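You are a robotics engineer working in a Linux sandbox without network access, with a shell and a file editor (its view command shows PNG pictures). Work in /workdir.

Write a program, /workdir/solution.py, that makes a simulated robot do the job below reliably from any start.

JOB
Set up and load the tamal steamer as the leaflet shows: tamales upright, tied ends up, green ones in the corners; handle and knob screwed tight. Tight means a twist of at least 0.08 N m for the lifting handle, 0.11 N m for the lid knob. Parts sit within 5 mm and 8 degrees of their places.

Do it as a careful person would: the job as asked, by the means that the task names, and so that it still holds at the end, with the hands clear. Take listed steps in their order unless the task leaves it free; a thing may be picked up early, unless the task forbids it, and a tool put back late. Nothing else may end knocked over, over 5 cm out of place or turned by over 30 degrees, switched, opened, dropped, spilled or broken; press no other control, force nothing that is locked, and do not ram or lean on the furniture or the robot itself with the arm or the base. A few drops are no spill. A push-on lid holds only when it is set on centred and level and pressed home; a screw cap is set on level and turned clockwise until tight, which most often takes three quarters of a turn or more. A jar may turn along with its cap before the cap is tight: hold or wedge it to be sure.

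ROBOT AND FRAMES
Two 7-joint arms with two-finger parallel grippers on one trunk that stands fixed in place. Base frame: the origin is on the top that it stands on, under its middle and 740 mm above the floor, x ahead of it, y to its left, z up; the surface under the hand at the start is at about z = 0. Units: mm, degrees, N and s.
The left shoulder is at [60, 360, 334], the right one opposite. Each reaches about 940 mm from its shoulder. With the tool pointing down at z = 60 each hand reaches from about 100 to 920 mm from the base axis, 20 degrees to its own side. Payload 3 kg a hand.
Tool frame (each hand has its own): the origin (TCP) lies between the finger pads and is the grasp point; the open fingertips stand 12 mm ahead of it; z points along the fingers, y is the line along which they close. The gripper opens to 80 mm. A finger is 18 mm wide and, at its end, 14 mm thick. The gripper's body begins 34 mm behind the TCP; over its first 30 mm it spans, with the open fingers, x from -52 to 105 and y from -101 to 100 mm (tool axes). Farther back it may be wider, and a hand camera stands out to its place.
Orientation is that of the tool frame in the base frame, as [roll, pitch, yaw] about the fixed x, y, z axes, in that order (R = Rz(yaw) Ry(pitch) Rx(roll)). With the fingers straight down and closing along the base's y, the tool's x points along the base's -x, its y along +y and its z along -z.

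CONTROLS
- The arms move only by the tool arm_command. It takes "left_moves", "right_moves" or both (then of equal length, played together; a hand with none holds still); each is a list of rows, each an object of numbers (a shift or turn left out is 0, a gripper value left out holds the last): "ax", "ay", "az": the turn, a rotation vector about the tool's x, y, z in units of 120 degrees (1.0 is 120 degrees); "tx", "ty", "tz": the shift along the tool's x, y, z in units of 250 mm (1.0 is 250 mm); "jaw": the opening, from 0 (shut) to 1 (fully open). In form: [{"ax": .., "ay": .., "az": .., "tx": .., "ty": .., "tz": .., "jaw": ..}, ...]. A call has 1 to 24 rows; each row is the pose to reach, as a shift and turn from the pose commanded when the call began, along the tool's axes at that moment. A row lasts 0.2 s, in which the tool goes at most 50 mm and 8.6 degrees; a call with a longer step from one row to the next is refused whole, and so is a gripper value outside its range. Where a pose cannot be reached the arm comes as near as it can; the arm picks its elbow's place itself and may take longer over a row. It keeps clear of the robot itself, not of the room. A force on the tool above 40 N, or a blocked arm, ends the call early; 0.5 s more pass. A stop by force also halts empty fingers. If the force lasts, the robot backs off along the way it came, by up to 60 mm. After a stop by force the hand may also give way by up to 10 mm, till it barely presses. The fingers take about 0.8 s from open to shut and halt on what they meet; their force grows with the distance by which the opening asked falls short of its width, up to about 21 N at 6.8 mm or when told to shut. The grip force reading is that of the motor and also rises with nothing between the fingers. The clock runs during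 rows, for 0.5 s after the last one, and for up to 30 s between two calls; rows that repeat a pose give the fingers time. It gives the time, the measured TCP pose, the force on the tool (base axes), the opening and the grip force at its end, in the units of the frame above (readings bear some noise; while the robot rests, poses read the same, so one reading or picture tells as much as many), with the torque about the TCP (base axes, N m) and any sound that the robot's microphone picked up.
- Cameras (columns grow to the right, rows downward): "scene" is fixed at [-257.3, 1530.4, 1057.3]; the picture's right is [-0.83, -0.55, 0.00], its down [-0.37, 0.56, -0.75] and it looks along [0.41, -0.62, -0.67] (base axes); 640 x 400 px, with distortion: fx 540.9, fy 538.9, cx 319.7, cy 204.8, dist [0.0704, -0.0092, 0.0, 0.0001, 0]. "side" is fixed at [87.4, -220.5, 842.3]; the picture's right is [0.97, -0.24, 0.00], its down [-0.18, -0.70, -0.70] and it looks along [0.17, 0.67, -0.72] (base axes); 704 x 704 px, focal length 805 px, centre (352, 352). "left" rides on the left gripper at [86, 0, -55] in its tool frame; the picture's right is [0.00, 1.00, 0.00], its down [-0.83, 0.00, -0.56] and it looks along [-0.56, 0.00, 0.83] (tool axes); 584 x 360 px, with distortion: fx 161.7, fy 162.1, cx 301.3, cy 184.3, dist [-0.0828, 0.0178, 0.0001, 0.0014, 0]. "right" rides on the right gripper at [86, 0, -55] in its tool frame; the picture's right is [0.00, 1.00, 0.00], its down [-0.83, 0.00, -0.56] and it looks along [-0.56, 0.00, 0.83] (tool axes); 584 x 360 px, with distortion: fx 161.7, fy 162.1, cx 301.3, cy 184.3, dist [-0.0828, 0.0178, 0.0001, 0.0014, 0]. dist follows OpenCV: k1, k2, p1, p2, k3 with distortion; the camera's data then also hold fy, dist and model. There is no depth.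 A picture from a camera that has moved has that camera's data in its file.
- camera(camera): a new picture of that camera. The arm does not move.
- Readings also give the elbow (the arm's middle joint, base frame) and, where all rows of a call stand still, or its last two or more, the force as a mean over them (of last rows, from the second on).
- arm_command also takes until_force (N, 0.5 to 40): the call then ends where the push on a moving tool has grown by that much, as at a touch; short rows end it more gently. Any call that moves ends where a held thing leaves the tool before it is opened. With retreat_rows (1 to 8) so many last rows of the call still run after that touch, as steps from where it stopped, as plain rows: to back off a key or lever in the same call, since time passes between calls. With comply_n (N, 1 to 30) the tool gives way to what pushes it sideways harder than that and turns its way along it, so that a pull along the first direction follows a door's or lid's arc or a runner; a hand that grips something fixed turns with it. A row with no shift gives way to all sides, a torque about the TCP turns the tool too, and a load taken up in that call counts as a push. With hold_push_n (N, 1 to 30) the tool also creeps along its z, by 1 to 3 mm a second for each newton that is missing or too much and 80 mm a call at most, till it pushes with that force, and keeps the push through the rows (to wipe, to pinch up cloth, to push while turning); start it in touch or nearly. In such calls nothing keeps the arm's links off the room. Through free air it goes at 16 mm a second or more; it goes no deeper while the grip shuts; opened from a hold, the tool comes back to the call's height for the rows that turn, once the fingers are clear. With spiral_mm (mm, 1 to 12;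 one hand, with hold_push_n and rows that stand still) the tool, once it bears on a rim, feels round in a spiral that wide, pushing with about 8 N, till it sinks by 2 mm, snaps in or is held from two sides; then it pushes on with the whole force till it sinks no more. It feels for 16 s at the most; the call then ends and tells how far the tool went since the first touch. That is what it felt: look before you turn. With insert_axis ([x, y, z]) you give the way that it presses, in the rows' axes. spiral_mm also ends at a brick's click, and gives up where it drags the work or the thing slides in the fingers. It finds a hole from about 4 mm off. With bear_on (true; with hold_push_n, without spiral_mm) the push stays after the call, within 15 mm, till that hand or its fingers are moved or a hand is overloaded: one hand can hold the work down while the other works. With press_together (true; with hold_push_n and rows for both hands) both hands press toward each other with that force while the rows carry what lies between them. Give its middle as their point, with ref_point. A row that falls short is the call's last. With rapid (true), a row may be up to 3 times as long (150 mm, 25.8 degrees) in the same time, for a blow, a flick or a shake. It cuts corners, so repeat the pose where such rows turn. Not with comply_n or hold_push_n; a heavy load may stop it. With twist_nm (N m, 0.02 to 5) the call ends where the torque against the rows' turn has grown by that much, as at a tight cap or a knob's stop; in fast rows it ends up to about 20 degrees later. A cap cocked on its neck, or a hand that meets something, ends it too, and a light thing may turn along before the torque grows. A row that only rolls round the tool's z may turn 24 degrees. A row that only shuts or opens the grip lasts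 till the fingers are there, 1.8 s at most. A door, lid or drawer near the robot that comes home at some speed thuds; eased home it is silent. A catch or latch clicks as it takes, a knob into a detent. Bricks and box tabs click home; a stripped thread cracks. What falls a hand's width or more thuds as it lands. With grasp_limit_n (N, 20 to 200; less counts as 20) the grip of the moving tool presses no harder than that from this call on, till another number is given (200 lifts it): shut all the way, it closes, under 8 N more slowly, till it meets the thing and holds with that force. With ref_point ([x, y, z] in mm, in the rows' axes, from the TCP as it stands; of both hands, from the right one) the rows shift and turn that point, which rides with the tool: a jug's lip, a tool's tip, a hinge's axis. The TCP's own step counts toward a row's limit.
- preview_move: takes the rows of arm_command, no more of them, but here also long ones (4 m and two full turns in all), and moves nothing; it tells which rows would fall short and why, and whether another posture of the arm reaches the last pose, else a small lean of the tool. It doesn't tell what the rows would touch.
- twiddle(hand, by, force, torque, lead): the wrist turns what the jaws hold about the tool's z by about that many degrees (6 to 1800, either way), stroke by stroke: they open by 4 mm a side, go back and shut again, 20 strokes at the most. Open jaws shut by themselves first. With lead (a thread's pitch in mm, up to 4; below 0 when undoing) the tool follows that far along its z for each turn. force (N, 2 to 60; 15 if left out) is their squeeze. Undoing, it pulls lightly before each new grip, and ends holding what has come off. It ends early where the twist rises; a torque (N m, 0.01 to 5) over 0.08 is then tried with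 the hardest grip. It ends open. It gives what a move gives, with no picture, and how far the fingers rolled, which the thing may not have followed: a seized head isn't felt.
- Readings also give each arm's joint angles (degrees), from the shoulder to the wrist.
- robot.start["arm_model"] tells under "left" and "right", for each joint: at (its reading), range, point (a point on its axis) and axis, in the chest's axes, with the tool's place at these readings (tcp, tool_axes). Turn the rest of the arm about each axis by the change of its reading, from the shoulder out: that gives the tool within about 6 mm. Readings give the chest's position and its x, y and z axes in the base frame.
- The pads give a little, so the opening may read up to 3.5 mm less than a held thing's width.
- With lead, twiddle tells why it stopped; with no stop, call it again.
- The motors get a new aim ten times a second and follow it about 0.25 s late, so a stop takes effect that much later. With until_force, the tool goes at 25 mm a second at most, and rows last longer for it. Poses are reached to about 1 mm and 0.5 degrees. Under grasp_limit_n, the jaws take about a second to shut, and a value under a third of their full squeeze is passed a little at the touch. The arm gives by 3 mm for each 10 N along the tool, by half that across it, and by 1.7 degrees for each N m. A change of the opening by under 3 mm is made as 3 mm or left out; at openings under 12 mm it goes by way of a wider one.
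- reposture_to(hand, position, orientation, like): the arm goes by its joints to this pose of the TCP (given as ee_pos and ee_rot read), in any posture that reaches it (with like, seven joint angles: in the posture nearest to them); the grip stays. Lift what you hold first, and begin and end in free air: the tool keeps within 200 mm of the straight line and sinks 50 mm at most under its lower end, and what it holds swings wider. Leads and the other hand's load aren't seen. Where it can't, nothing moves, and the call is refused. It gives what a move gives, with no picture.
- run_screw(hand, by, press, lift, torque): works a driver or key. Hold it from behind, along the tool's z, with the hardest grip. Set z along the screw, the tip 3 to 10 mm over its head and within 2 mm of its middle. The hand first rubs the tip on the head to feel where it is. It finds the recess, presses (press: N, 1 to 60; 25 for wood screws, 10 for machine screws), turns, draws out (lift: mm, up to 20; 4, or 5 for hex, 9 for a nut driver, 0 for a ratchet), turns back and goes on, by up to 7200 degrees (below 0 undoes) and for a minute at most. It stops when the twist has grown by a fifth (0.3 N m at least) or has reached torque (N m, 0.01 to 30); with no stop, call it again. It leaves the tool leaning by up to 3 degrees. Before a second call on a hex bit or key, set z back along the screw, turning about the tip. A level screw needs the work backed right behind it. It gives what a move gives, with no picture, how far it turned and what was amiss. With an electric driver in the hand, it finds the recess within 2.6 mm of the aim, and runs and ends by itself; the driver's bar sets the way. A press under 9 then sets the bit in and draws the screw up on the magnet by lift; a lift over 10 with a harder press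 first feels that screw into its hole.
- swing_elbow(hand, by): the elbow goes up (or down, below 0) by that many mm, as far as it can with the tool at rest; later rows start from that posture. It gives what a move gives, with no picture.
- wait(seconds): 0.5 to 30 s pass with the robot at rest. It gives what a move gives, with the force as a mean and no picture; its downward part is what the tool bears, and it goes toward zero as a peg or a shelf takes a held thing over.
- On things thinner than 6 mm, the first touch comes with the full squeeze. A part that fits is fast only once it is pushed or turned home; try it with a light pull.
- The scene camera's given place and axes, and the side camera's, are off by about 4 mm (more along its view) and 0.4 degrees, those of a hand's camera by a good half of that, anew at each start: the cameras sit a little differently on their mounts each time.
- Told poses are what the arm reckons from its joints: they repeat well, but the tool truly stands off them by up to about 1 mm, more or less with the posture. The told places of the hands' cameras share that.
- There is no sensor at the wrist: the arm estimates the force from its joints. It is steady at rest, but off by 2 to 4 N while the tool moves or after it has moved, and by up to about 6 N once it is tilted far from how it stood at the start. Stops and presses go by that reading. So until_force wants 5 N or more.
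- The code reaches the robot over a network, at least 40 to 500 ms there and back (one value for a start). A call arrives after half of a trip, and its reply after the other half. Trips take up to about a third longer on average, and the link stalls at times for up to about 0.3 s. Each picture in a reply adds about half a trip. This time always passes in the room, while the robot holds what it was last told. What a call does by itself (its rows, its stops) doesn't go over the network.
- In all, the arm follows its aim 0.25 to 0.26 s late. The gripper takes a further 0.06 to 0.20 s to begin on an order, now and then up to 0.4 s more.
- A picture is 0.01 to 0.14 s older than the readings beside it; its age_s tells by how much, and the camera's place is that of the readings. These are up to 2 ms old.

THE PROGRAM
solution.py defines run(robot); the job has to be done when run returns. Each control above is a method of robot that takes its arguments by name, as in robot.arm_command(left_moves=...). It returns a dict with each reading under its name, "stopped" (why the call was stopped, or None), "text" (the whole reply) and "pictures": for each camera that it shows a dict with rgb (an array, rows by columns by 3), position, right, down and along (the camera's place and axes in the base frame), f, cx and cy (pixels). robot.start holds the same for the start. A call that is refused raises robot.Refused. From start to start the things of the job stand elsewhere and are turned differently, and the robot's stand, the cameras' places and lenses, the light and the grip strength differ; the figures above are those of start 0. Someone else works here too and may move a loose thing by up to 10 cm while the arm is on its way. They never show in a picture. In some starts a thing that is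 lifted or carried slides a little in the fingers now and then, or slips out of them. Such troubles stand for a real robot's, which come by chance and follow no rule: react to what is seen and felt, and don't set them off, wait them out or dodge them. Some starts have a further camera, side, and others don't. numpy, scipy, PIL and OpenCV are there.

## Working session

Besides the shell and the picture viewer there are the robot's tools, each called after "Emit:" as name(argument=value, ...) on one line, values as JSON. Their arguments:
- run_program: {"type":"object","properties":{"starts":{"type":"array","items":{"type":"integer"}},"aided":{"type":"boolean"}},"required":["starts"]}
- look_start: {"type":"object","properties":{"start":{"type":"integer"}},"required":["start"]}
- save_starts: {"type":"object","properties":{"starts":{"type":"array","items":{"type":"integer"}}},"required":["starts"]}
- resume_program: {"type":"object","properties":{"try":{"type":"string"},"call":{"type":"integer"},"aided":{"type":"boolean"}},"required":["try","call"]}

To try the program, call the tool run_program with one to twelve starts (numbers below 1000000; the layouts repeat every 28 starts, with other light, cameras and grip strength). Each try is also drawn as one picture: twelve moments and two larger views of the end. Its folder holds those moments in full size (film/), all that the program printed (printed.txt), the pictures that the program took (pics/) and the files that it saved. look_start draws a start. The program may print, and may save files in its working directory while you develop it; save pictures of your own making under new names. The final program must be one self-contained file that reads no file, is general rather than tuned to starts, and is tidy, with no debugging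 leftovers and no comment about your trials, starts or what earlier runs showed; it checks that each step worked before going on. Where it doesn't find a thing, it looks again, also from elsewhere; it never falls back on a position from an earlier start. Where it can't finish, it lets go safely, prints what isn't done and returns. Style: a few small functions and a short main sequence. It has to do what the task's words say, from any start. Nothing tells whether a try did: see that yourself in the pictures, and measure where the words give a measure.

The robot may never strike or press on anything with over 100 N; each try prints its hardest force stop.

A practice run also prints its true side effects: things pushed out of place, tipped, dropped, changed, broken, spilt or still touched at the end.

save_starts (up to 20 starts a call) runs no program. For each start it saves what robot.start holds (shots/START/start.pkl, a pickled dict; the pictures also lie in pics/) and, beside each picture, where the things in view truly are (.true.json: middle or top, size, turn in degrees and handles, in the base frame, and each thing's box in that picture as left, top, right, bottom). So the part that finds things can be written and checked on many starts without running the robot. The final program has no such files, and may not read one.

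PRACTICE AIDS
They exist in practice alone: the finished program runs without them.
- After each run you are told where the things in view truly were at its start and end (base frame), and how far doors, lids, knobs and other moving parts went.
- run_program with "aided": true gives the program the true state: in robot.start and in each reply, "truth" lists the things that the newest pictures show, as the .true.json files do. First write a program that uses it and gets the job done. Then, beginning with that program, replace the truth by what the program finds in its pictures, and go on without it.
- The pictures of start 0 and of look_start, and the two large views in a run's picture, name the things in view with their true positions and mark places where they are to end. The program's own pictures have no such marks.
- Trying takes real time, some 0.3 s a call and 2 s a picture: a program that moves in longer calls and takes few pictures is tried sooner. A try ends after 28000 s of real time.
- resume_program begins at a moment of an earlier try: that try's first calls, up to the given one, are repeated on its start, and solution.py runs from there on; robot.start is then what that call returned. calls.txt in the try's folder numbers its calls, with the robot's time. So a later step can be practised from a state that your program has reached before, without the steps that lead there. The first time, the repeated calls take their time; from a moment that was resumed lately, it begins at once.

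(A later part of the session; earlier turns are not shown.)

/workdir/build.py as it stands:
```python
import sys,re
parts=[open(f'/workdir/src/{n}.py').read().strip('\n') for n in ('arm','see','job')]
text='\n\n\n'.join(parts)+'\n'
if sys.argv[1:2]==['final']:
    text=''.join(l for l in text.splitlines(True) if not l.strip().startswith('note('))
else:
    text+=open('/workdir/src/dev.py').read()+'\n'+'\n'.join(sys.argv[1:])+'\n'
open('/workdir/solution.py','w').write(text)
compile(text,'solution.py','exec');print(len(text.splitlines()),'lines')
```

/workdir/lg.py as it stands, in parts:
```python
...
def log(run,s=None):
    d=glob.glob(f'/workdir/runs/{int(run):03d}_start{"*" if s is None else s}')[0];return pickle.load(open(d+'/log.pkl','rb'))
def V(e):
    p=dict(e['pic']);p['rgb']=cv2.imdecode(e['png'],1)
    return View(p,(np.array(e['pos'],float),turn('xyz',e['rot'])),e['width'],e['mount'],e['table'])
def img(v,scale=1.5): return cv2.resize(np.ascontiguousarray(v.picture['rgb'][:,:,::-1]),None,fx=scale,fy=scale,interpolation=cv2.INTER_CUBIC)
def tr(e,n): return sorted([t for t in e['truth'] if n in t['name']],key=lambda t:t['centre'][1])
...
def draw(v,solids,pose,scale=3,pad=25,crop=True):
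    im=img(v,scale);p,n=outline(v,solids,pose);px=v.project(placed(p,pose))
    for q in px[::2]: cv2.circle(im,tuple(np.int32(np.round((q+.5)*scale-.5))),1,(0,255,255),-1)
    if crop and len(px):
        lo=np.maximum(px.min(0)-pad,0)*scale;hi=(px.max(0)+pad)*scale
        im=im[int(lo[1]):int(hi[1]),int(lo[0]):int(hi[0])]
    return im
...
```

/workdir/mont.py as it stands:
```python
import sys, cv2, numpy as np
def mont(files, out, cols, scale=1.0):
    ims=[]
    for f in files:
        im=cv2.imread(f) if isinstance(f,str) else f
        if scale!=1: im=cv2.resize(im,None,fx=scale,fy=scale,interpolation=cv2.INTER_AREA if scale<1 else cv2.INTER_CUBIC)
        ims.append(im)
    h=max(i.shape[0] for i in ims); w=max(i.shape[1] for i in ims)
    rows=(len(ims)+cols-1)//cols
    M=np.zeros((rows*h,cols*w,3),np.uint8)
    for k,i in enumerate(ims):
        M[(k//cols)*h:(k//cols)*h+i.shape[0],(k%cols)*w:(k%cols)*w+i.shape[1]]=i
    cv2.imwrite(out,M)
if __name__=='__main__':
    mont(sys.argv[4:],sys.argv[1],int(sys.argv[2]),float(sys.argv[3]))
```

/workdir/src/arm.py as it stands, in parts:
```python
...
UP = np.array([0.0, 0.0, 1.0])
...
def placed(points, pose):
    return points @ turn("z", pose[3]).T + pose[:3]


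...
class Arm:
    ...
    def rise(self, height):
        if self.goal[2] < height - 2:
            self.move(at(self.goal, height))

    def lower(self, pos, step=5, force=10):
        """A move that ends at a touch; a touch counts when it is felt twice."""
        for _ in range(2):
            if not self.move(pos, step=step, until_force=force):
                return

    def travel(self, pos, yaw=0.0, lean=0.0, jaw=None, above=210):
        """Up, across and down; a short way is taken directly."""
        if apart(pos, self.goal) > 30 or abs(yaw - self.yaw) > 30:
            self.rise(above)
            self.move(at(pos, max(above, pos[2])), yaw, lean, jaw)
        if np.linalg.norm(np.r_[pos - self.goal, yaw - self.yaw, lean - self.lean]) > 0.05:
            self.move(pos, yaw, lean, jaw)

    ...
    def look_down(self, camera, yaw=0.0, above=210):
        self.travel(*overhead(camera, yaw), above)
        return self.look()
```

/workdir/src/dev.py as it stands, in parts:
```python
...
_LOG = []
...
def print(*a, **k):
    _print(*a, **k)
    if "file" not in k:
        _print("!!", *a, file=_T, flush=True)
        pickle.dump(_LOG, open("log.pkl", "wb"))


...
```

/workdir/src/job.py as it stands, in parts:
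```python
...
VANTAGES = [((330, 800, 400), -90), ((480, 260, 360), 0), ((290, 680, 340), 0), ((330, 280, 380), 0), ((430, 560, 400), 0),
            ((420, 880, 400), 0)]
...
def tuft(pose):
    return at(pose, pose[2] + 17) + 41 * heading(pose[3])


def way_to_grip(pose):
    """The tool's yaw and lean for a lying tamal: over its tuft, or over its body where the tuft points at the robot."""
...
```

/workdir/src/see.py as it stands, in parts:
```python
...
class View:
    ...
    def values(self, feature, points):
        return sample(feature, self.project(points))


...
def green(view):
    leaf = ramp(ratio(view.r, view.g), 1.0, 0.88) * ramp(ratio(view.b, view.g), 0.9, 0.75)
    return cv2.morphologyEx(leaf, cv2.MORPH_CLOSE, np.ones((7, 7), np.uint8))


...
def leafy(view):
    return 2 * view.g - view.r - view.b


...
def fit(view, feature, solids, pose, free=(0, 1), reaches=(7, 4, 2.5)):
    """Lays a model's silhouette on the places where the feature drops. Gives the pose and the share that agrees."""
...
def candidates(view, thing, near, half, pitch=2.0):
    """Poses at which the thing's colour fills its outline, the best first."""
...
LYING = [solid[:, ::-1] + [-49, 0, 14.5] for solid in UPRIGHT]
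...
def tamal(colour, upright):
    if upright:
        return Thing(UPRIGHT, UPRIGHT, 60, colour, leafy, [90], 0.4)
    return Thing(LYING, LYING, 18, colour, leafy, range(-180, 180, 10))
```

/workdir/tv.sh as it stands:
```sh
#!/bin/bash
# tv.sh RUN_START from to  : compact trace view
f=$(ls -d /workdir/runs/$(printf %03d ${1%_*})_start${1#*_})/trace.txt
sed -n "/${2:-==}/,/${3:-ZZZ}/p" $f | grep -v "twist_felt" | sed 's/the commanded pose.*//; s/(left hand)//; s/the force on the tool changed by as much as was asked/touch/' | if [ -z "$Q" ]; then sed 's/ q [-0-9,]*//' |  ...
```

View /workdir/v/a.png

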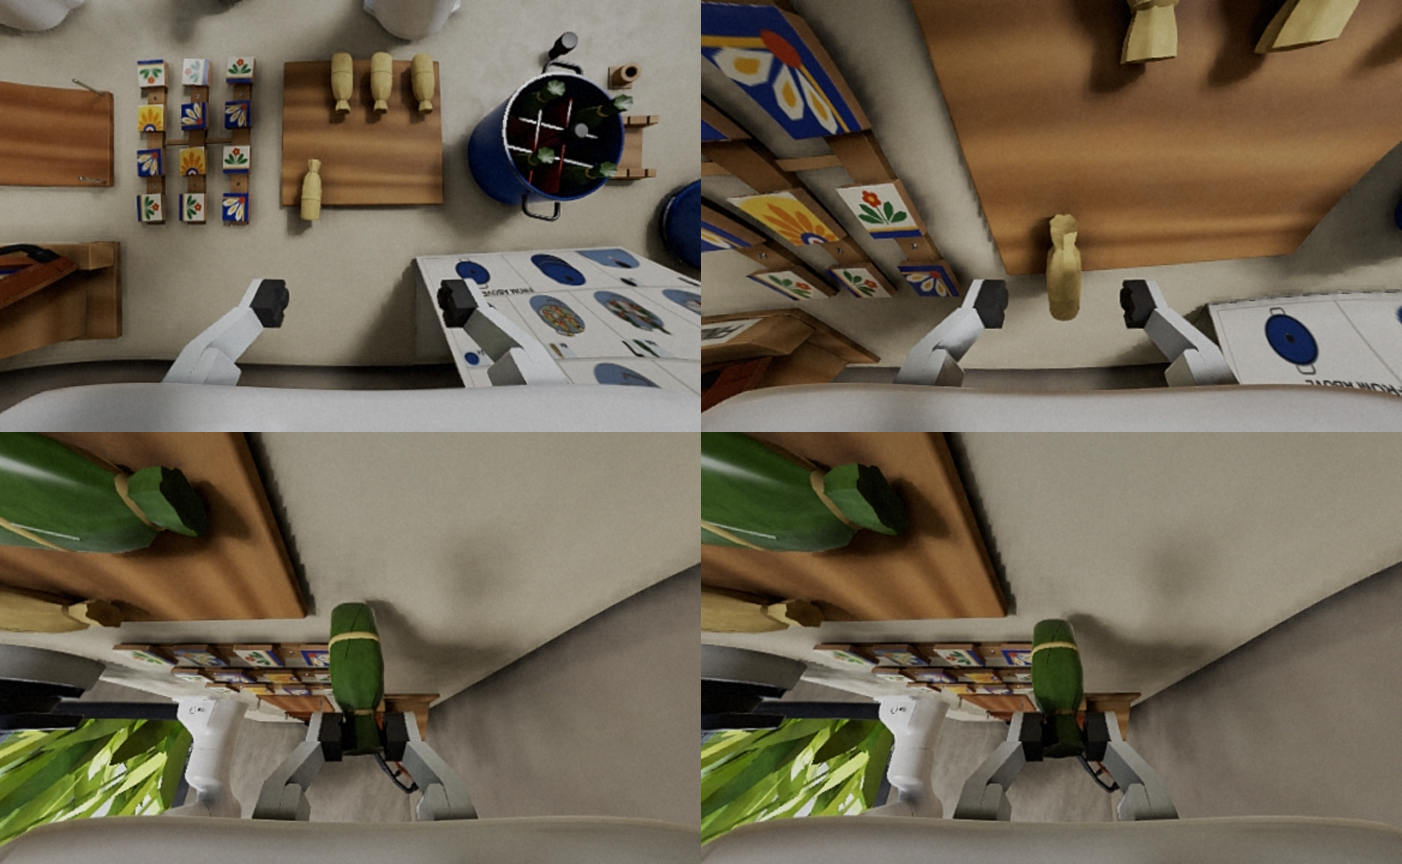

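```bash
cd /workdir && ls runs/029_start6/film; grep -n "stopped in row.*limit" runs/029_start6/trace.txt | cut -c1-160; grep -n -A3 "pinch 18.2 19.2 6.0" runs/029_start7/trace.txt | cut -c1-220;  python3 - <<'E'
from lg import *
ims=[]
for s,k in ((6,64),(7,45),(7,46),(7,49)):
    e=log(29,s)[k];ims.append(img(V(e),1.2));print([ (t['centre'],t['yaw'],t['tilt'],t['foot_top_z']) for t in e['truth'] if 'tamal' in t['name'] and 400<t['centre'][0] and t['centre'][1]<300],e['pos'],e['rot'])
mont(ims,'v/a.png',2)
E
./tv.sh 29_7 "look 47" | grep -v "^   look\|# pot\|# tuft" | cut -c1-150 | head -50
```

```text
00_0s.png
01_40s.png
02_66s.png
03_108s.png
04_160s.png
05_230s.png
06_291s.png
07_403s.png
08_557s.png
09_724s.png
10_806s.png
11_921s.png
519:869 l travel<close_in n3 619.3,247.1,157.5 y48 l30 F 0.5,-1.7,-0.4 T -0.01 w 59.8 0.0 q -20,29,27,108,12,64,47 stops so far: 1, the hardest at 40 N stopped 
335:   # pinch 18.2 19.2 6.0
336-482 l load_tamal n4 486.1,168.3,149.6 y-87 l30 F 0.9,1.2,-1.1 T 0.04 w 19.2 6.2 q -16,20,49,129,-42,66,-25
337-484 l load_tamal n6 380.7,382.9,149.7 y-87 l30 F 0.6,-1.5,-1.7 T 0.02 w 19.2 6.2 q -30,-16,38,166,-33,38,-52
338-486 l travel<load_tamal n2 382.0,381.3,228.1 y-87 l30 F 0.7,0.5,-2.5 T -0.16 w 19.2 6.3 q -20,-31,31,164,-18,50,-67
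[([595.0, 215.0, 14.0], 138.0, 90, [0.0, 29.0])] [520.4, 261.5, 266.8] [180.0, -33.7, -179.9]
[] [520.5, 259.5, 266.1] [179.7, -33.9, 179.8]
[] [392.8, 378.4, 90.5] [179.9, -30.0, 179.0]
[] [392.2, 379.3, 90.5] [179.9, -30.1, 179.7]
   # tamales 1
   # close None
!! Trouble with a green tamal: it was lost from sight.
536 l jaws<release n1 392.1,379.4,90.6 y-0 l30 F 0.2,-0.3,0.7 T -0.05 w 70.1 0.1
538 l recover n4 391.4,378.6,235.3 y-0 l30 F 0.8,-0.4,0.7 T 0.0 w 70.1 0.1
   # tamales 1
   # close [350.02, 378.55, 14.0, 0.96]
556 l lower<pinch n5 390.9,379.7,31.1 y1 l30 F 1.1,0.9,1.7 T 0.11 w 37.9 0.1
557 l jaws<pinch n1 390.7,379.6,30.9 y1 l30 F 1.1,0.9,1.6 T 0.07 w 18.0 0.0
   # pinch 18.2 18.0 0.0
558 l jaws<pinch n1 390.7,379.6,30.8 y1 l30 F 1.1,1.1,1.6 T 0.09 w 36.0 0.0
559 l jaws<pinch n1 390.7,379.6,30.8 y1 l30 F 1.1,1.2,1.5 T 0.08 w 16.3 1.6
   # pinch 16.4 16.3 1.6
561 l jaws<pinch n1 390.7,379.5,30.7 y1 l30 F 1.1,1.1,1.5 T 0.1 w 36.5 0.1
562 l jaws<pinch n1 390.6,379.5,30.7 y1 l30 F 0.8,1.0,1.7 T 0.1 w 15.1 8.9
   # pinch 14.6 15.1 8.9
563 l jaws<pinch n1 390.6,379.5,30.7 y1 l30 F 1.1,1.1,1.6 T 0.11 w 36.2 0.1
!! Trouble with a green tamal: the grip missed.
564 l jaws<release n1 390.6,379.5,30.6 y1 l30 F 1.1,1.1,1.5 T 0.11 w 46.3 0.0
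566 l recover n6 390.4,378.8,235.5 y1 l30 F 0.1,-0.5,0.0 T -0.15 w 46.3 0.1
   # tamales 1
   # close [350.64, 379.39, 14.0, 1.78]
583 l lower<pinch n5 391.8,381.1,30.6 y2 l30 F -0.3,0.8,1.9 T 0.03 w 37.9 0.0
584 l jaws<pinch n1 391.7,381.0,30.5 y2 l30 F 0.0,0.7,2.1 T 0.04 w 18.0 0.0
   # pinch 18.2 18.0 0.0
585 l jaws<pinch n1 391.7,381.0,30.4 y2 l30 F -0.1,0.7,2.2 T 0.02 w 36.0 0.0
586 l jaws<pinch n1 391.7,381.0,30.4 y2 l30 F 0.0,0.9,2.2 T 0.03 w 16.3 1.3
   # pinch 16.4 16.3 1.3
588 l jaws<pinch n1 391.7,381.0,30.4 y2 l30 F -0.1,0.8,2.2 T 0.05 w 36.2 0.1
589 l jaws<pinch n1 391.7,380.9,30.4 y2 l30 F 0.0,0.6,2.2 T 0.02 w 15.4 4.8
   # pinch 14.6 15.4 4.8
591 l stand_up<upright_tamal n6 391.9,380.5,117.8 y2 l30 F 0.7,0.2,-2.0 T -0.13 w 15.4 5.3
594 l stand_up<upright_tamal n12 488.1,169.8,117.8 y-87 l30 F -0.3,1.1,-1.1 T -0.17 w 15.4 4.6
596 l stand_up<upright_tamal n8 487.9,169.6,118.2 y-87 l-30 F 0.6,-1.0,-0.2 T -0.07 w 15.4 5.1
598 l stand_up<upright_tamal n4 488.3,170.3,117.7 y-87 l-59 F -2.1,1.2,-1.4 T 0.26 w 15.4 5.1
   # plumb -60 -59.0
600 l stand_up<upright_tamal n6 487.9,169.9,89.9 y-86 l-59 F -0.3,1.3,1.1 T -0.05 w 15.4 4.8
601 l jaws<release n1 488.0,170.1,90.0 y-87 l-59 F -0.1,1.3,1.8 T -0.03 w 35.3 0.1
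602 l stand_up<upright_tamal n2 488.0,170.3,139.9 y-87 l-59 F -1.2,0.8,-3.3 T 0.04 w 35.3 0.0
   # standing [485.97, 168.61, 0.0, 90.0]
609 l lower<pinch n5 485.6,168.4,90.2 y-87 l30 F -0.5,1.9,1.9 T -0.05 w 38.4 0.0
610 l jaws<pinch n1 485.7,168.4,90.2 y-87 l30 F 0.1,2.0,1.1 T -0.13 w 18.5 0.0
   # pinch 18.2 18.5 0.0
611 l jaws<pinch n1 485.6,168.4,90.2 y-87 l30 F 0.0,2.0,1.0 T -0.15 w 36.5 0.1
612 l jaws<pinch n1 485.6,168.4,90.2 y-87 l30 F 0.1,2.1,1.2 T -0.15 w 16.6 0.1
   # pinch 16.4 16.6 0.1
614 l jaws<pinch n1 485.6,168.4,90.1 y-87 l30 F 0.0,2.0,1.0 T -0.15 w 36.5 0.0
616 l jaws<pinch n1 485.6,168.3,90.2 y-87 l30 F 0.0,2.1,0.8 T -0.18 w 12.5 43.1 stopped in row 1 : the held thing left the tool; 
!! Trouble with a green tamal: it slipped out of the fingers.
616 l jaws<release n1 485.5,168.4,89.9 y-87 l30 F 0.0,2.0,1.0 T -0.16 w 22.8 0.0
```

View /workdir/v/a.png

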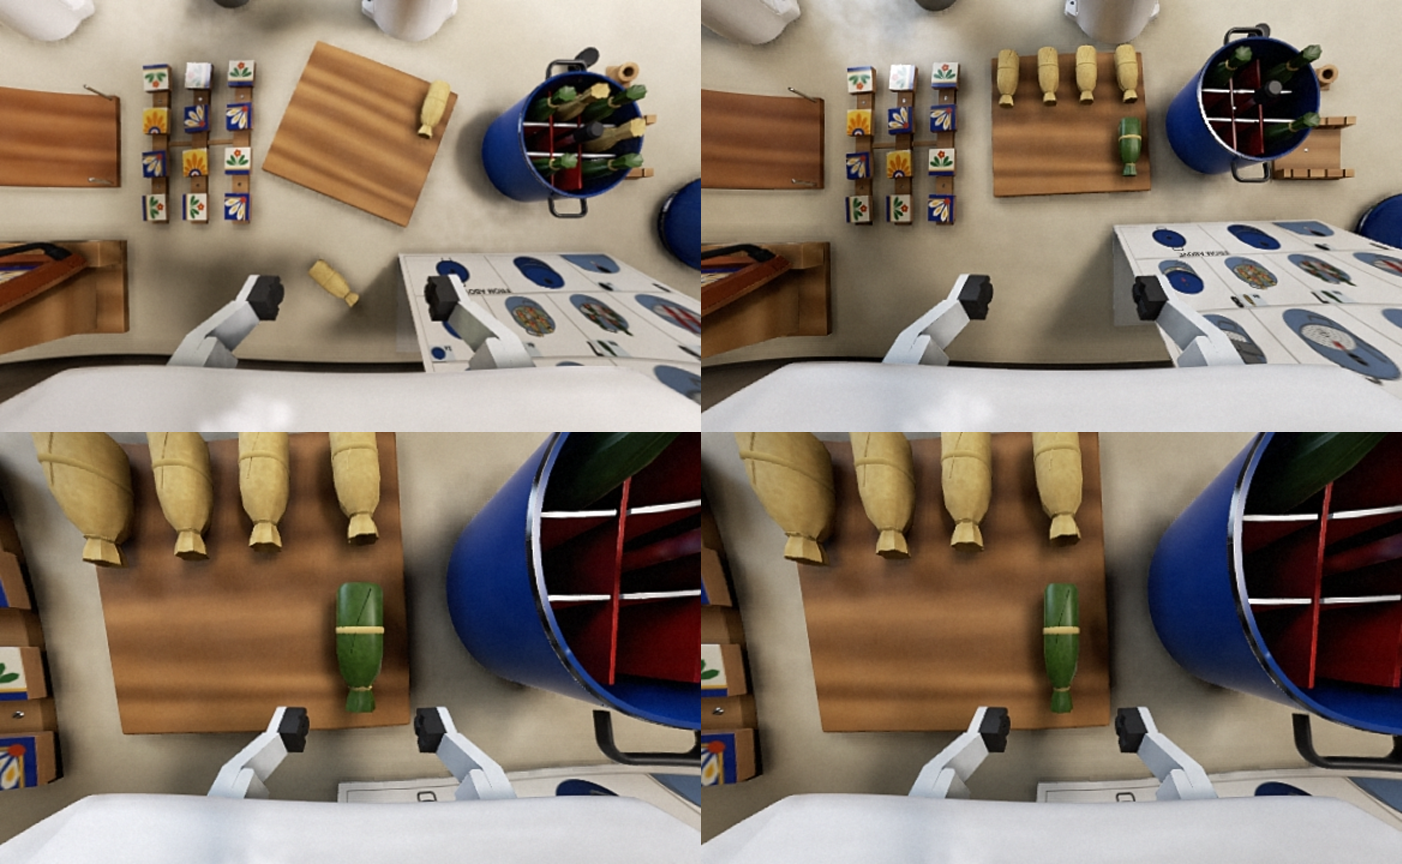

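```bash
cd /workdir && sed -n 339,346p runs/029_start7/trace.txt | cut -c1-230; python3 - <<'E'
from lg import *
L=log(29,7)
for k in (29,41,44,45,46,49,52,55,56,57):
    e=L[k];print(k,[(t['centre'],t['yaw'],t['tilt'],t['size']) for t in tr(e,'banana') if t['centre'][1]<450][-1:],e['pos'])
ims=[]
for k in (46,52,55):
    e=L[k];v=V(e);th=tamal(green,False)
    for g in list(candidates(v,th,np.array([353,377,14.]),110))[:2]:
        p,a=fit(v,leafy(v),LYING,g,(0,1,3));print(g,p,a,[v.values(green(v), placed((s + s.mean(0)) / 2, p)).mean() for s in LYING])
    ims.append(draw(v,LYING,np.array([353,377,14,-1.]),4))
e=L[30];ims.append(draw(V(e),LYING,np.array([361,174,14,6.]),4))
e=L[56];ims.append(img(V(e),1.5)[60:500,300:600])
mont(ims,'v/a.png',5)
E
```

```text
489 l travel<load_tamal n12 253.6,506.0,228.6 y1 l30 F 1.2,-0.8,1.4 T -0.05 w 19.2 6.6 q -47,-31,21,163,-4,73,-28
490 l travel<seat n1 253.7,505.9,228.4 y1 l30 F 1.1,-0.7,1.1 T -0.04 w 19.2 6.3 q -47,-31,21,163,-4,73,-28
495 l lower<seat n23 253.6,506.0,115.7 y1 l30 F 0.2,0.1,1.3 T 0.02 w 19.2 6.4 q -51,-10,23,167,-13,50,-17
496 l jaws<release n1 253.5,505.9,115.8 y1 l30 F 0.3,0.1,2.0 T 0.01 w 29.3 0.1 q -51,-10,23,167,-13,50,-17
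498 l travel<look_down n3 252.8,506.7,209.4 y1 l30 F 0.2,0.0,1.0 T 0.04 w 29.3 0.1 q -48,-29,21,164,-5,70,-27
501 l travel<look_down n12 297.6,608.6,209.4 y90 l34 F -2.1,-1.2,-0.7 T 0.08 w 79.9 0.2 q -64,-7,9,145,20,73,22
502 l travel<look_down n1 298.1,608.7,175.7 y90 l34 F 0.4,0.7,1.3 T 0.08 w 79.9 0.1 q -64,-3,9,146,21,67,21
   look 44
29 [([353.0, 377.0, 28.0], -91.0, 90, [36.0, 29.0, 98.0])] [297.7, 607.9, 176.7]
41 [([353.0, 377.0, 28.0], -91.0, 90, [36.0, 29.0, 98.0])] [395.6, 316.4, 91.0]
44 [([353.0, 377.0, 28.0], -91.0, 90, [36.0, 29.0, 98.0])] [298.1, 608.7, 175.7]
45 [([353.0, 377.0, 28.0], -91.0, 90, [36.0, 29.0, 98.0])] [520.5, 259.5, 266.1]
46 [([353.0, 377.0, 28.0], -91.0, 90, [36.0, 29.0, 98.0])] [392.8, 378.4, 90.5]
49 [([353.0, 378.0, 28.0], -90.0, 90, [36.0, 29.0, 98.0])] [392.2, 379.3, 90.5]
52 [([353.0, 378.0, 28.0], -90.0, 90, [36.0, 29.0, 98.0])] [391.2, 379.5, 91.7]
55 [([353.0, 378.0, 28.0], -89.0, 90, [36.0, 29.0, 98.0])] [391.9, 380.2, 91.3]
56 [([487.0, 186.0, 83.0], -177.0, 29, [36.0, 29.0, 98.0])] [487.9, 169.6, 118.2]
57 [([487.0, 168.0, 49.0], -177.0, 0, [36.0, 29.0, 98.0])] [488.8, 170.3, 140.3]
[351. 379.  14.   0.] [352.26 378.68  14.    -0.36] 0.9945054945054945 [np.float32(1.0), np.float32(1.0)]
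[ 309.  379.   14. -180.] [ 314.6   378.99   14.   -180.49] 0.4864864864864865 [np.float32(0.96734565), np.float32(0.0)]
[351. 379.  14.   0.] [349.22 379.    14.     0.37] 0.6795580110497238 [np.float32(1.0), np.float32(1.0)]
[351. 379.  14.   0.] [349.68 379.78  14.     1.16] 0.6318681318681318 [np.float32(1.0), np.float32(1.0)]
```

View /workdir/v/a.png

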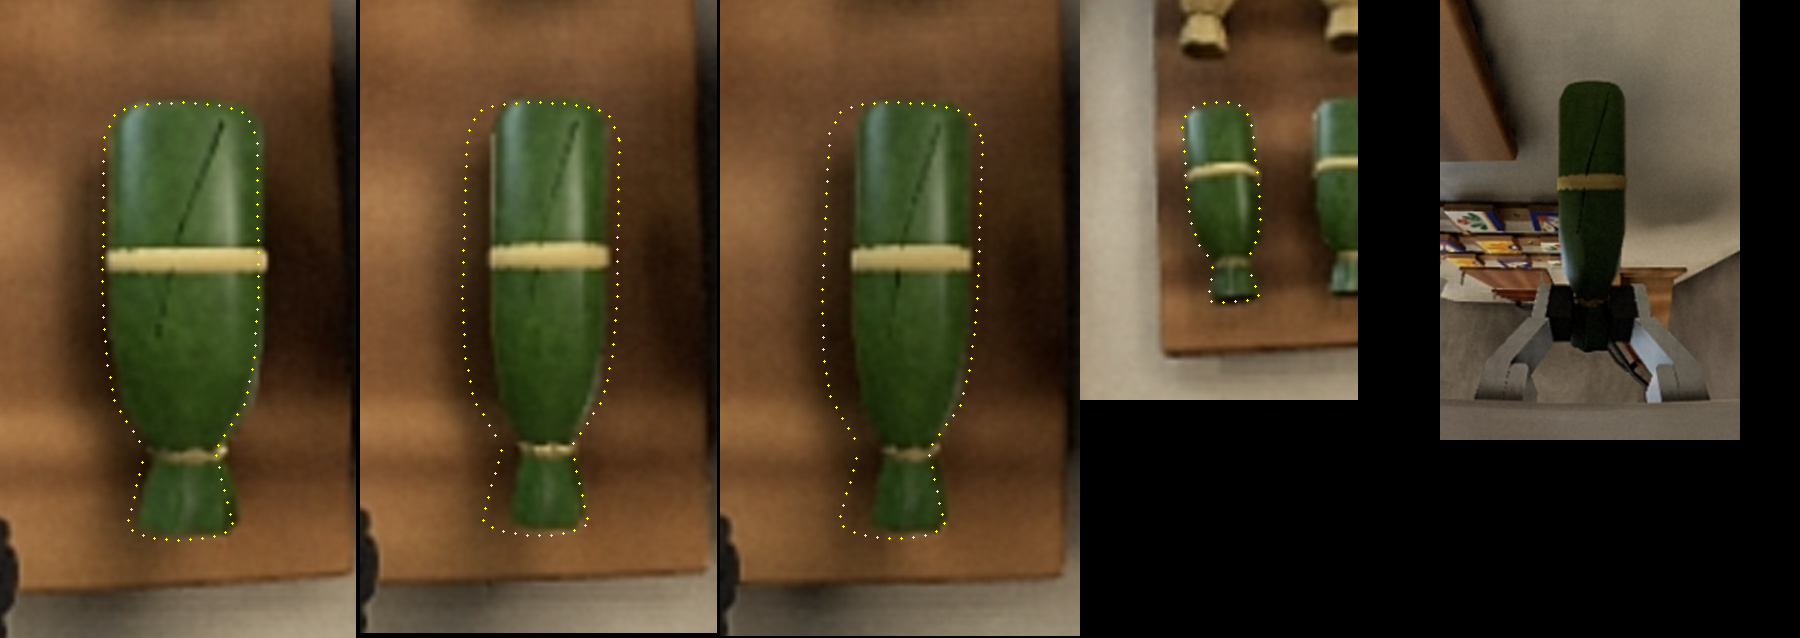

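```bash
cd /workdir && grep -n -A8 "look 46" runs/029_start7/trace.txt | cut -c1-250; grep -h "jaws<pinch" runs/029_start7/trace.txt | awk '{print $1,$(NF-3),$(NF-2),$(NF-4)}' | head -0; for r in 015_start0 015_start3 016_start11 016_start14 016_start3 016_start5 017_start11 017_start14 017_start3 018_start11 018_start14 018_start3; do echo "== $r"; cut -c1-260 runs/$r/printed.txt; done; tail -22 runs/018_start3/solution.py
```

```text
356:   look 46
357-   # close [352.24, 378.68, 13.79, -0.37]
358-514 l travel<pinch n1 392.1,377.9,52.7 y-0 l30 F 0.3,-0.3,3.0 T -0.06 w 37.9 0.0 q -39,19,34,146,-17,50,10
359-516 l lower<pinch n5 392.9,378.3,31.4 y-0 l30 F 0.3,0.3,1.5 T 0.0 w 37.9 0.1 q -37,23,31,145,-20,47,12
360-517 l jaws<pinch n1 393.0,378.6,31.3 y-0 l30 F -0.8,-0.2,1.5 T -0.04 w 14.9 26.0 q -38,23,31,145,-20,47,12 stopped in row 1 (left hand): the held thing left the tool; the commanded pose is now the measured one
361-!! Trouble with a green tamal: it slipped out of the fingers.
362-518 l jaws<release n1 393.0,378.6,31.2 y-0 l30 F -0.8,0.0,1.6 T -0.03 w 25.2 0.0 q -38,23,31,145,-20,47,12
363-521 l recover n6 392.5,379.5,234.9 y0 l30 F 0.4,-0.4,-0.2 T -0.19 w 25.2 0.0 q -39,-13,36,143,5,77,-8
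364-524 l travel<look_down n13 297.6,608.9,209.6 y90 l34 F 0.6,-1.0,0.0 T -0.09 w 79.9 0.0 q -67,-7,11,145,20,72,22
== 015_start0
0 19.5 [21.1, 3.6] 21.1 2.9 [2.0, -1.1, 0.0] ([380.0, 161.0, 56.0], 87) 72
0 18.5 [20.7, 6.1] 20.7 6.5 [1.9, -0.1, -0.8] ([378.0, 161.0, 58.0], 90) 90
0 17.5 [20.4, 9.8] 20.4 9.1 [3.2, 0.3, -1.9] ([379.0, 160.0, 59.0], 90) 90
STOP stopped in row 2 (left hand): the held thing left the tool; the commanded pose is now the 
1 19.5 [21.1, 3.4] 19.4 0.1 [-0.1, 0.1, -0.5] ([378.0, 365.0, 28.0], 90) 90
1 18.5 [20.7, 6.4] 20.4 6.2 [2.3, 0.3, -0.7] ([379.0, 227.0, 59.0], 90) 90
1 17.5 [20.4, 7.9] 20.4 8.5 [0.9, 1.7, -1.1] ([379.0, 227.0, 58.0], 90) 90
2 19.5 [21.1, 3.3] 21.1 3.3 [1.3, -1.0, -1.1] ([382.0, 300.0, 42.0], 71) 71
2 18.5 [20.7, 5.9] 20.7 6.1 [0.8, 0.6, -0.7] ([379.0, 299.0, 58.0], 90) 90
2 17.5 [20.4, 8.8] 20.4 9.0 [3.4, 1.1, -1.8] ([378.0, 300.0, 58.0], 90) 90
== 015_start3
STOP stopped in row 2 (left hand): the held thing left the tool; the commanded pose is now the 
0 19.5 [20.1, 15.2] 19.1 0.1 [0.9, 0.1, -1.2] ([409.0, 369.0, 28.0], 90) 90
0 18.5 [18.3, 1.1] 18.3 1.0 [0.6, -0.4, -1.2] ([403.0, 162.0, 41.0], 73) 73
0 17.5 [17.9, 2.7] 17.9 2.9 [0.2, -0.6, -0.7] ([397.0, 163.0, 57.0], 88) 71
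1 19.5 [20.6, 5.3] 20.6 5.4 [0.4, 0.4, 0.3] ([407.0, 231.0, 43.0], 71) 71
1 18.5 [19.9, 11.5] 19.9 11.2 [0.6, -0.4, -1.4] ([405.0, 231.0, 58.0], 90) 90
1 17.5 [18.6, 16.7] 18.9 8.2 [1.0, 1.4, -1.2] ([404.0, 231.0, 58.0], 90) 90
2 19.5 [20.4, 7.8] 20.4 7.8 [0.9, -0.6, -1.5] ([407.0, 304.0, 58.0], 90) 90
2 18.5 [19.4, 7.1] 19.4 6.7 [0.6, -0.8, -1.6] ([407.0, 304.0, 58.0], 90) 90
2 17.5 [18.9, 13.3] 18.9 10.8 [0.8, -0.3, -1.1] ([407.0, 304.0, 58.0], 90) 90
== 016_start11
   22.0:22.0/0.1,22.0/0.0 21.3:21.6/1.2,21.6/1.2 20.6:20.2/23.0,18.6/20.1
   36.5:36.6/0.2,36.6/0.2 35.8:35.9/0.8,36.0/0.5 35.1:35.6/1.1,35.5/1.6 34.4:31.2/17.1,34.3/0.2 STOP
   22.0:22.4/0.1,22.3/0.1 21.3:20.9/5.5,20.9/5.5 20.6:18.2/19.4,17.8/17.9 STOP
shut 0.0 18.2
== 016_start14
   22.0:22.1/0.2,22.1/0.2 21.3:21.4/1.9,21.4/1.8 20.6:21.2/2.5,21.2/2.8 19.9:19.9/1.2,20.4/2.4 STOP 19.2:20.2/3.0,20.2/3.0 18.5:19.7/5.1,19.7/5.4 17.8:19.5/5.9,19.5/6.3 17.1:19.3/8.6,19.3/8.9
   36.5:36.3/0.1,36.3/0.1 35.8:35.7/1.3,35.9/2.2 35.1:35.5/1.7,35.5/1.6 34.4:35.3/1.9,35.3/2.1 33.7:30.9/22.8,34.0/0.1 STOP
   22.0:22.1/0.1,22.1/0.1 21.3:21.4/1.2,21.4/1.5 20.6:21.2/2.4,21.2/2.7 19.9:20.6/12.3,20.8/3.9
shut 0.0 25.4
== 016_start3
   22.0:22.0/0.3,22.0/0.0 21.3:21.4/1.5,21.4/1.6 20.6:21.2/2.7,21.2/2.8 19.9:16.5/23.2,19.6/0.0 STOP
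   36.5:36.6/0.0,36.6/0.0 35.8:35.8/0.2,35.8/1.1 35.1:35.2/1.8,35.2/1.3 34.4:34.9/2.7,34.9/2.9 33.7:29.1/19.4,33.8/0.0 STOP
   22.0:21.9/0.6,21.9/0.0 21.3:21.4/1.8,21.4/2.0 20.6:21.1/2.7,21.1/2.6 19.9:20.4/6.9,20.4/6.5 19.2:20.1/9.5,20.1/9.4
shut 0.0 29.2
== 016_start5
   22.0:22.0/0.1,22.0/0.0 21.3:21.6/1.3,21.6/1.2 20.6:21.2/2.2,21.2/2.2 19.9:20.8/4.0,20.8/3.9 19.2:20.8/4.6,20.8/4.5 18.5:20.8/6.2,20.4/6.6 17.8:20.4/9.2,20.0/9.0
   36.5:36.0/0.1,36.0/0.0 35.8:36.4/0.1,36.4/0.0 35.1:34.4/3.9,34.4/4.2 34.4:35.2/1.8,35.2/2.6 33.7:34.4/3.6,34.4/3.8 33.0:34.4/4.5,34.4/4.6 32.3:34.4/5.0,34.4/4.8 31.6:34.0/6.5,34.0/7.1 30.9:33.6/9.6,33.6/9.2
   22.0:22.0/0.6,22.0/0.9 21.3:21.6/1.4,21.6/1.7 20.6:21.2/2.1,21.2/2.2 19.9:20.8/9.6,20.4/2.4
shut 0.0 19.1
== 017_start11
   34 18.5 20.5/9.7,20.4/9.7 20.4/9.3,20.4/9.7 20.3/10.6,20.5/9.0 20.4/9.9,20.3/9.6
   34 17.7 20.3/11.9,20.2/11.3 20.2/12.5,20.2/12.9 20.2/12.9,20.2/12.4 20.2/12.8,20.2/13.1
   34 17 19.4/12.1,19.4/12.5 19.4/12.5,19.4/12.9 19.4/13.1,19.4/13.0 19.4/11.0,19.4/10.4
   48 32.5 33.8/8.3,33.8/8.0 34.0/8.2,34.0/8.2 33.8/9.6,33.8/8.3 34.3/6.2,34.2/6.3
   48 32 33.8/7.9,33.8/8.6 33.8/8.8,33.8/8.3 33.7/9.8,33.8/7.7 33.8/7.5,33.8/8.0
   48 31.3 32.9/7.2,32.9/6.4 32.9/7.2,32.9/6.3 33.0/7.1,32.9/7.3 33.0/7.2,32.9/7.3
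== 017_start14
   34 18.5 20.6/7.5,20.6/7.6 20.4/9.1,20.4/8.9 20.6/8.6,20.4/8.8 20.6/9.2,20.4/9.1
   34 17.7 20.4/9.5,20.4/9.8 20.4/9.7,20.4/9.9 20.4/9.1,20.4/9.6 20.4/10.0,20.4/9.5
   34 17 20.2/12.0,20.2/11.6 20.2/12.2,20.2/11.7 20.2/12.3,20.2/11.7 20.2/11.7,20.2/11.7
   48 32.5 34.0/6.5,34.0/6.1 34.0/6.0,34.0/6.1 34.0/6.3,34.0/7.5 34.0/6.7,34.0/6.7
   48 32 34.0/6.6,34.0/6.5 34.0/6.6,34.0/6.4 34.0/6.9,34.0/6.1 34.0/6.8,34.0/6.5
   48 31.3 33.6/10.2,33.6/9.6 33.8/9.1,33.8/9.4 33.8/8.8,33.8/9.6 33.8/9.2,33.8/8.8
== 017_start3
   34 18.5 19.8/12.2,20.0/9.1 19.9/10.6,19.9/10.4 19.8/10.9,19.8/10.8 19.8/10.7,19.8/10.6
   34 17.7 18.9/10.5,18.9/10.1 18.8/11.4,18.8/11.4 19.0/8.7,19.0/8.2 18.8/11.4,18.8/11.3
   34 17 18.1/9.0,18.1/8.5 17.9/10.0,18.1/8.0 18.1/8.6,18.1/8.3 17.9/10.1,18.1/8.4
   48 32.5 32.9/10.9,32.8/0.1 32.8/0.1,32.8/0.0 32.8/0.0,32.8/0.0 32.8/0.1,32.8/0.1
   48 32 32.6/2.8,32.6/2.9 32.5/3.7,32.5/2.6 27.8/21.0,32.3/0.1 STOP 32.3/0.1,32.3/0.1
   48 31.3 30.2/6.1,30.2/6.0 30.4/5.0,30.4/5.4 30.4/5.4,30.4/5.5 30.4/5.8,30.4/5.5
== 018_start11
23.6 24.0/0.1 24.0/0.1 24.0/0.1 24.0/0.1 | 24.0/0.0 1.0 24.0/0.1 24.0/0.1
23.2 24.0/18.0 24.0/18.1 24.0/18.4 24.0/17.7 | 24.0/18.4 1.2 24.0/18.2 24.0/18.2
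22.8 24.0/18.0 24.0/18.4 24.0/17.8 24.0/17.8 | 24.0/18.3 1.2 24.0/18.0 24.0/17.8
22.4 24.0/17.4 24.0/18.4 24.0/18.2 24.0/17.9 | 24.0/18.3 1.1 24.0/18.0 24.0/18.1
22 24.0/18.6 24.0/18.8 24.0/18.6 24.0/18.6 | 24.0/17.8 1.2 24.0/18.6 24.0/17.7
21 24.0/18.2 24.0/18.9 24.0/18.1 24.0/17.9 | 24.0/18.5 1.0 24.0/17.9 24.0/17.7
20 24.0/18.5 24.0/18.3 24.0/18.0 24.0/18.3 | 24.0/17.3 1.0 24.0/17.8 24.0/18.0
19 24.0/23.5 24.0/23.5 24.0/23.0 24.0/23.4 | 24.0/23.6 1.2 24.0/23.1 24.0/23.0
17 24.0/25.6 24.0/25.8 24.0/26.2 24.0/25.6 | 24.0/25.9 1.7 24.0/26.2 24.0/25.9
0 23.4/26.0 23.4/26.8 23.4/26.5 23.4/26.1 | 23.5/25.9 1.0 23.4/25.7 23.4/25.6
== 018_start14
23.6 23.9/0.1 23.9/0.4 23.9/0.5 23.9/0.1 | 24.1/0.0 1.1 24.1/0.1 24.1/0.0
23.2 23.1/31.5 23.1/31.6 23.1/31.3 23.1/31.5 | 23.1/31.6 1.0 23.1/31.3 23.1/31.3
22.8 23.1/32.2 23.1/32.3 23.1/32.4 23.1/32.4 | 23.3/18.5 1.0 23.1/32.1 23.1/31.4
22.4 23.3/18.5 23.3/18.1 23.3/18.8 23.3/18.9 | 23.3/18.6 1.1 23.3/18.9 23.3/18.3
22 23.3/18.5 23.3/18.4 23.3/19.0 23.3/18.5 | 23.3/18.2 1.0 23.3/18.6 23.3/18.3
21 23.3/18.5 23.3/19.2 23.3/18.5 23.3/18.6 | 23.3/18.9 1.2 23.3/18.9 23.3/18.6
20 23.3/19.0 23.3/18.7 23.3/18.9 23.3/18.7 | 23.3/19.1 1.0 23.3/19.2 23.3/18.6
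19 23.3/19.6 23.3/19.1 23.3/19.4 23.3/19.5 | 23.3/18.8 1.2 23.3/19.9 23.3/19.2
17 23.1/25.9 23.1/25.9 23.1/25.4 23.1/26.4 | 23.1/26.0 1.0 23.1/26.1 23.1/26.1
0 23.1/32.9 23.1/33.3 23.1/33.2 23.1/33.1 | 23.1/32.7 1.2 23.1/33.2 23.1/33.1
== 018_start3
23.6 24.1/0.3 24.1/0.3 24.1/0.5 24.1/0.2 | 24.1/0.0 1.0 24.1/0.1 24.1/0.1
23.2 23.2/36.7S 23.2/36.6 23.2/36.6 23.2/36.4 | 23.3/37.2S 1.4 23.3/37.0 23.3/36.8
22.8 23.4/17.8 23.4/16.9 23.4/17.2 23.4/17.4 | 23.5/18.2 1.2 23.4/17.7 23.4/18.4
22.4 23.5/18.7 23.5/18.5 23.5/18.7 23.5/18.1 | 23.4/17.7 0.9 23.4/17.9 23.4/18.2
22 23.5/18.6 23.5/17.9 23.5/18.1 23.5/18.1 | 23.5/18.2 1.2 23.5/17.9 23.5/18.1
21 23.4/18.2 23.4/18.1 23.4/18.0 23.4/18.6 | 23.4/18.5 1.0 23.4/18.5 23.4/18.6
20 23.4/23.0 23.4/22.7 23.4/23.0 23.4/22.5 | 23.3/21.9 0.9 23.3/22.1 23.3/21.9
19 23.4/30.0 23.4/29.7 23.4/30.1 23.3/29.8 | 23.4/33.3 1.1 23.4/33.7 23.4/33.5
17 23.4/37.9 23.3/38.1 23.3/37.7 23.3/37.8 | 23.4/37.4 1.5 23.3/37.3 23.3/37.1
0 23.3/37.9 23.3/38.3 23.3/38.4 23.3/38.1 | 23.4/38.2 1.0 23.3/37.7 23.3/38.9
                r=robot.arm_command(left_moves=[dict(az=2/120),dict(az=4/120)],hold_push_n=press);o.append((r['left_torque'][2],r['left_force'][2]))
            print('nudges',o)
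            if np.mean([x[0] for x in o])>0.25: break
        r=robot.arm_command(left_moves=[dict(tz=-3/250)]);r=robot.arm_command(left_moves=[dict(jaw=(width+10)/80)]);a.sync(r)
        a.go([xy[0],xy[1],z],O(5));a.go(a.p,O(y0));a.go(a.p,jaw=0)
    r=robot.arm_command(left_moves=[dict(tz=-3/250)]);r=robot.arm_command(left_moves=[dict(jaw=(width+10)/80)]);a.sync(r)
    a.go([xy[0],xy[1],z+60],O(0))
def rd(r): return '%.1f/%.1f%s'%(r['left_gripper_width'],r['left_grip_force'],'S' if r['stopped'] else '')
def run(robot):
    a=Arm(robot);b=Arm(robot,'right')
    a.go([300,700,300]);a.go([195,780,160],O(0))
    h=T(a.look(),'lifting handle');a.go([h[0],h[1],68],jaw=40)
    for j in (23.6,23.2,22.8,22.4,22,21,20,19,17,0):
        robot.arm_command(left_moves=[dict(jaw=34/80)])
        r=robot.arm_command(left_moves=[dict(jaw=j/80)]);t=r['clock']
        o=[rd(r)]+[rd(robot.wait(seconds=0.5)) for k in range(3)]
        r0=robot.arm_command(left_moves=[dict(jaw=34/80)])
        r=robot.arm_command(left_moves=[dict(jaw=j/80,tz=0.2/250)])
        o+=['|',rd(r),'%.1f'%(r['clock']-r0['clock'])]+[rd(robot.wait(seconds=0.5)) for k in range(2)]
        robot.arm_command(left_moves=[dict(jaw=34/80,tz=-0.2/250)])
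        print(j,*o)
    robot.arm_command(left_moves=[dict(jaw=44/80)]);a.go([h[0],h[1],160])
```

```bash
cd /workdir && grep -n "== a green" -B2 runs/029_start7/trace.txt | head -4 | cut -c1-100; grep -n "look 28" -B2 -A3 runs/029_start7/trace.txt | cut -c1-100; grep -n " 28[0-9]\.[0-9]\| 29[0-9]\.[0-9]" runs/029_start7/calls.txt; cat > exp/e3.py <<'E'
def _run(robot):
    arm = Arm(robot, "left")
    arm.look_down(*VANTAGES[1])
    T = sorted([t for t in _LOG[-1]['truth'] if 'banana' in t['name']], key=lambda t: t['centre'][1])
    def rd(r): return '%.1f/%.1f%s' % (r['left_gripper_width'], r['left_grip_force'], 'S' if r['stopped'] else '')
    def J(*v, **k): return robot.arm_command(left_moves=[{'jaw': x / 80} for x in v], **k)
    for t, mode in zip(T, ('limit', 'two', 'direct', 'ramp')):
        pose = np.array([*t['centre'][:2], 14, t['yaw'] + 90])
        yaw, lean = way_to_grip(pose)
        arm.travel(tuft(pose) + 22 * UP, yaw, lean, jaw=38, above=120)
        arm.lower(tuft(pose))
        for ask in (19.4, 19.0, 18.6, 18.2):
            o = []
            for k in range(4):
                if mode == 'limit': r = J(ask, grasp_limit_n=20)
                elif mode == 'two': J(23); r = J(ask)
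                elif mode == 'direct': r = J(ask)
                else: r = robot.arm_command(left_moves=[{'jaw': (ask + d) / 80, 'tz': 0.01 * (-1) ** i / 250} for i, d in enumerate((12.4, 9.3, 6.2, 3.1, 0, 0, 0))])
                o.append(rd(r) + ',' + rd(robot.wait(seconds=0.5)))
                J(36, grasp_limit_n=20 if mode == 'limit' else 200)
            print(mode, ask, *o)
        J(38, grasp_limit_n=200)
        arm.rise(100)
E
python3 build.py "$(cat exp/e3.py)"
```

```text
221-   # pot [298.23, 552.3, 0.0, 1.23]
222-   # ridge [1.0, 1.0] [0.25, 0.33, 0.36] 1
223:== a green tamal {'colour': 'green', 'cell': (-45.5, 45.5), 'axis': 0}
--
202-297 l travel<look_down n12 380.1,803.0,209.4 y0 l34 F -1.7,-1.6,-0.8 T -0.25 w 79.7 0.1 q -81,27
203-298 l travel<look_down n3 379.0,803.7,124.1 y0 l34 F 0.7,0.2,1.4 T 0.04 w 79.7 0.2 q -79,36,37,1
204:   look 28
205-   # plate [338.18, 803.5, 60.0, 0.36]
206-300 l jaws<take n1 379.1,803.3,124.3 y0 l34 F 0.3,0.8,1.1 T -0.05 w 13.0 0.0 q -79,36,37,107,-44
207-302 l travel<take n5 374.5,803.8,88.3 y0 l-0 F 0.5,0.1,0.2 T -0.19 w 13.0 0.1 q -100,32,44,126,-
154:154 280.3 s arm_command
155:155 285.8 s arm_command
156:156 286.9 s arm_command
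157:157 288.4 s arm_command
158:158 291.7 s arm_command
159:159 292.6 s arm_command
160:160 292.9 s camera
161:161 294.0 s arm_command
162:162 297.2 s arm_command
163:163 298.5 s arm_command
164:164 298.7 s camera
1060 lines
```

```bash
cd /workdir && sed -i 's/    arm = Arm(robot, "left")/    arm = Arm(robot, "left"); park(Arm(robot, "right"))/' exp/e3.py && python3 build.py "$(cat exp/e3.py)"
```

```text
1060 lines
```

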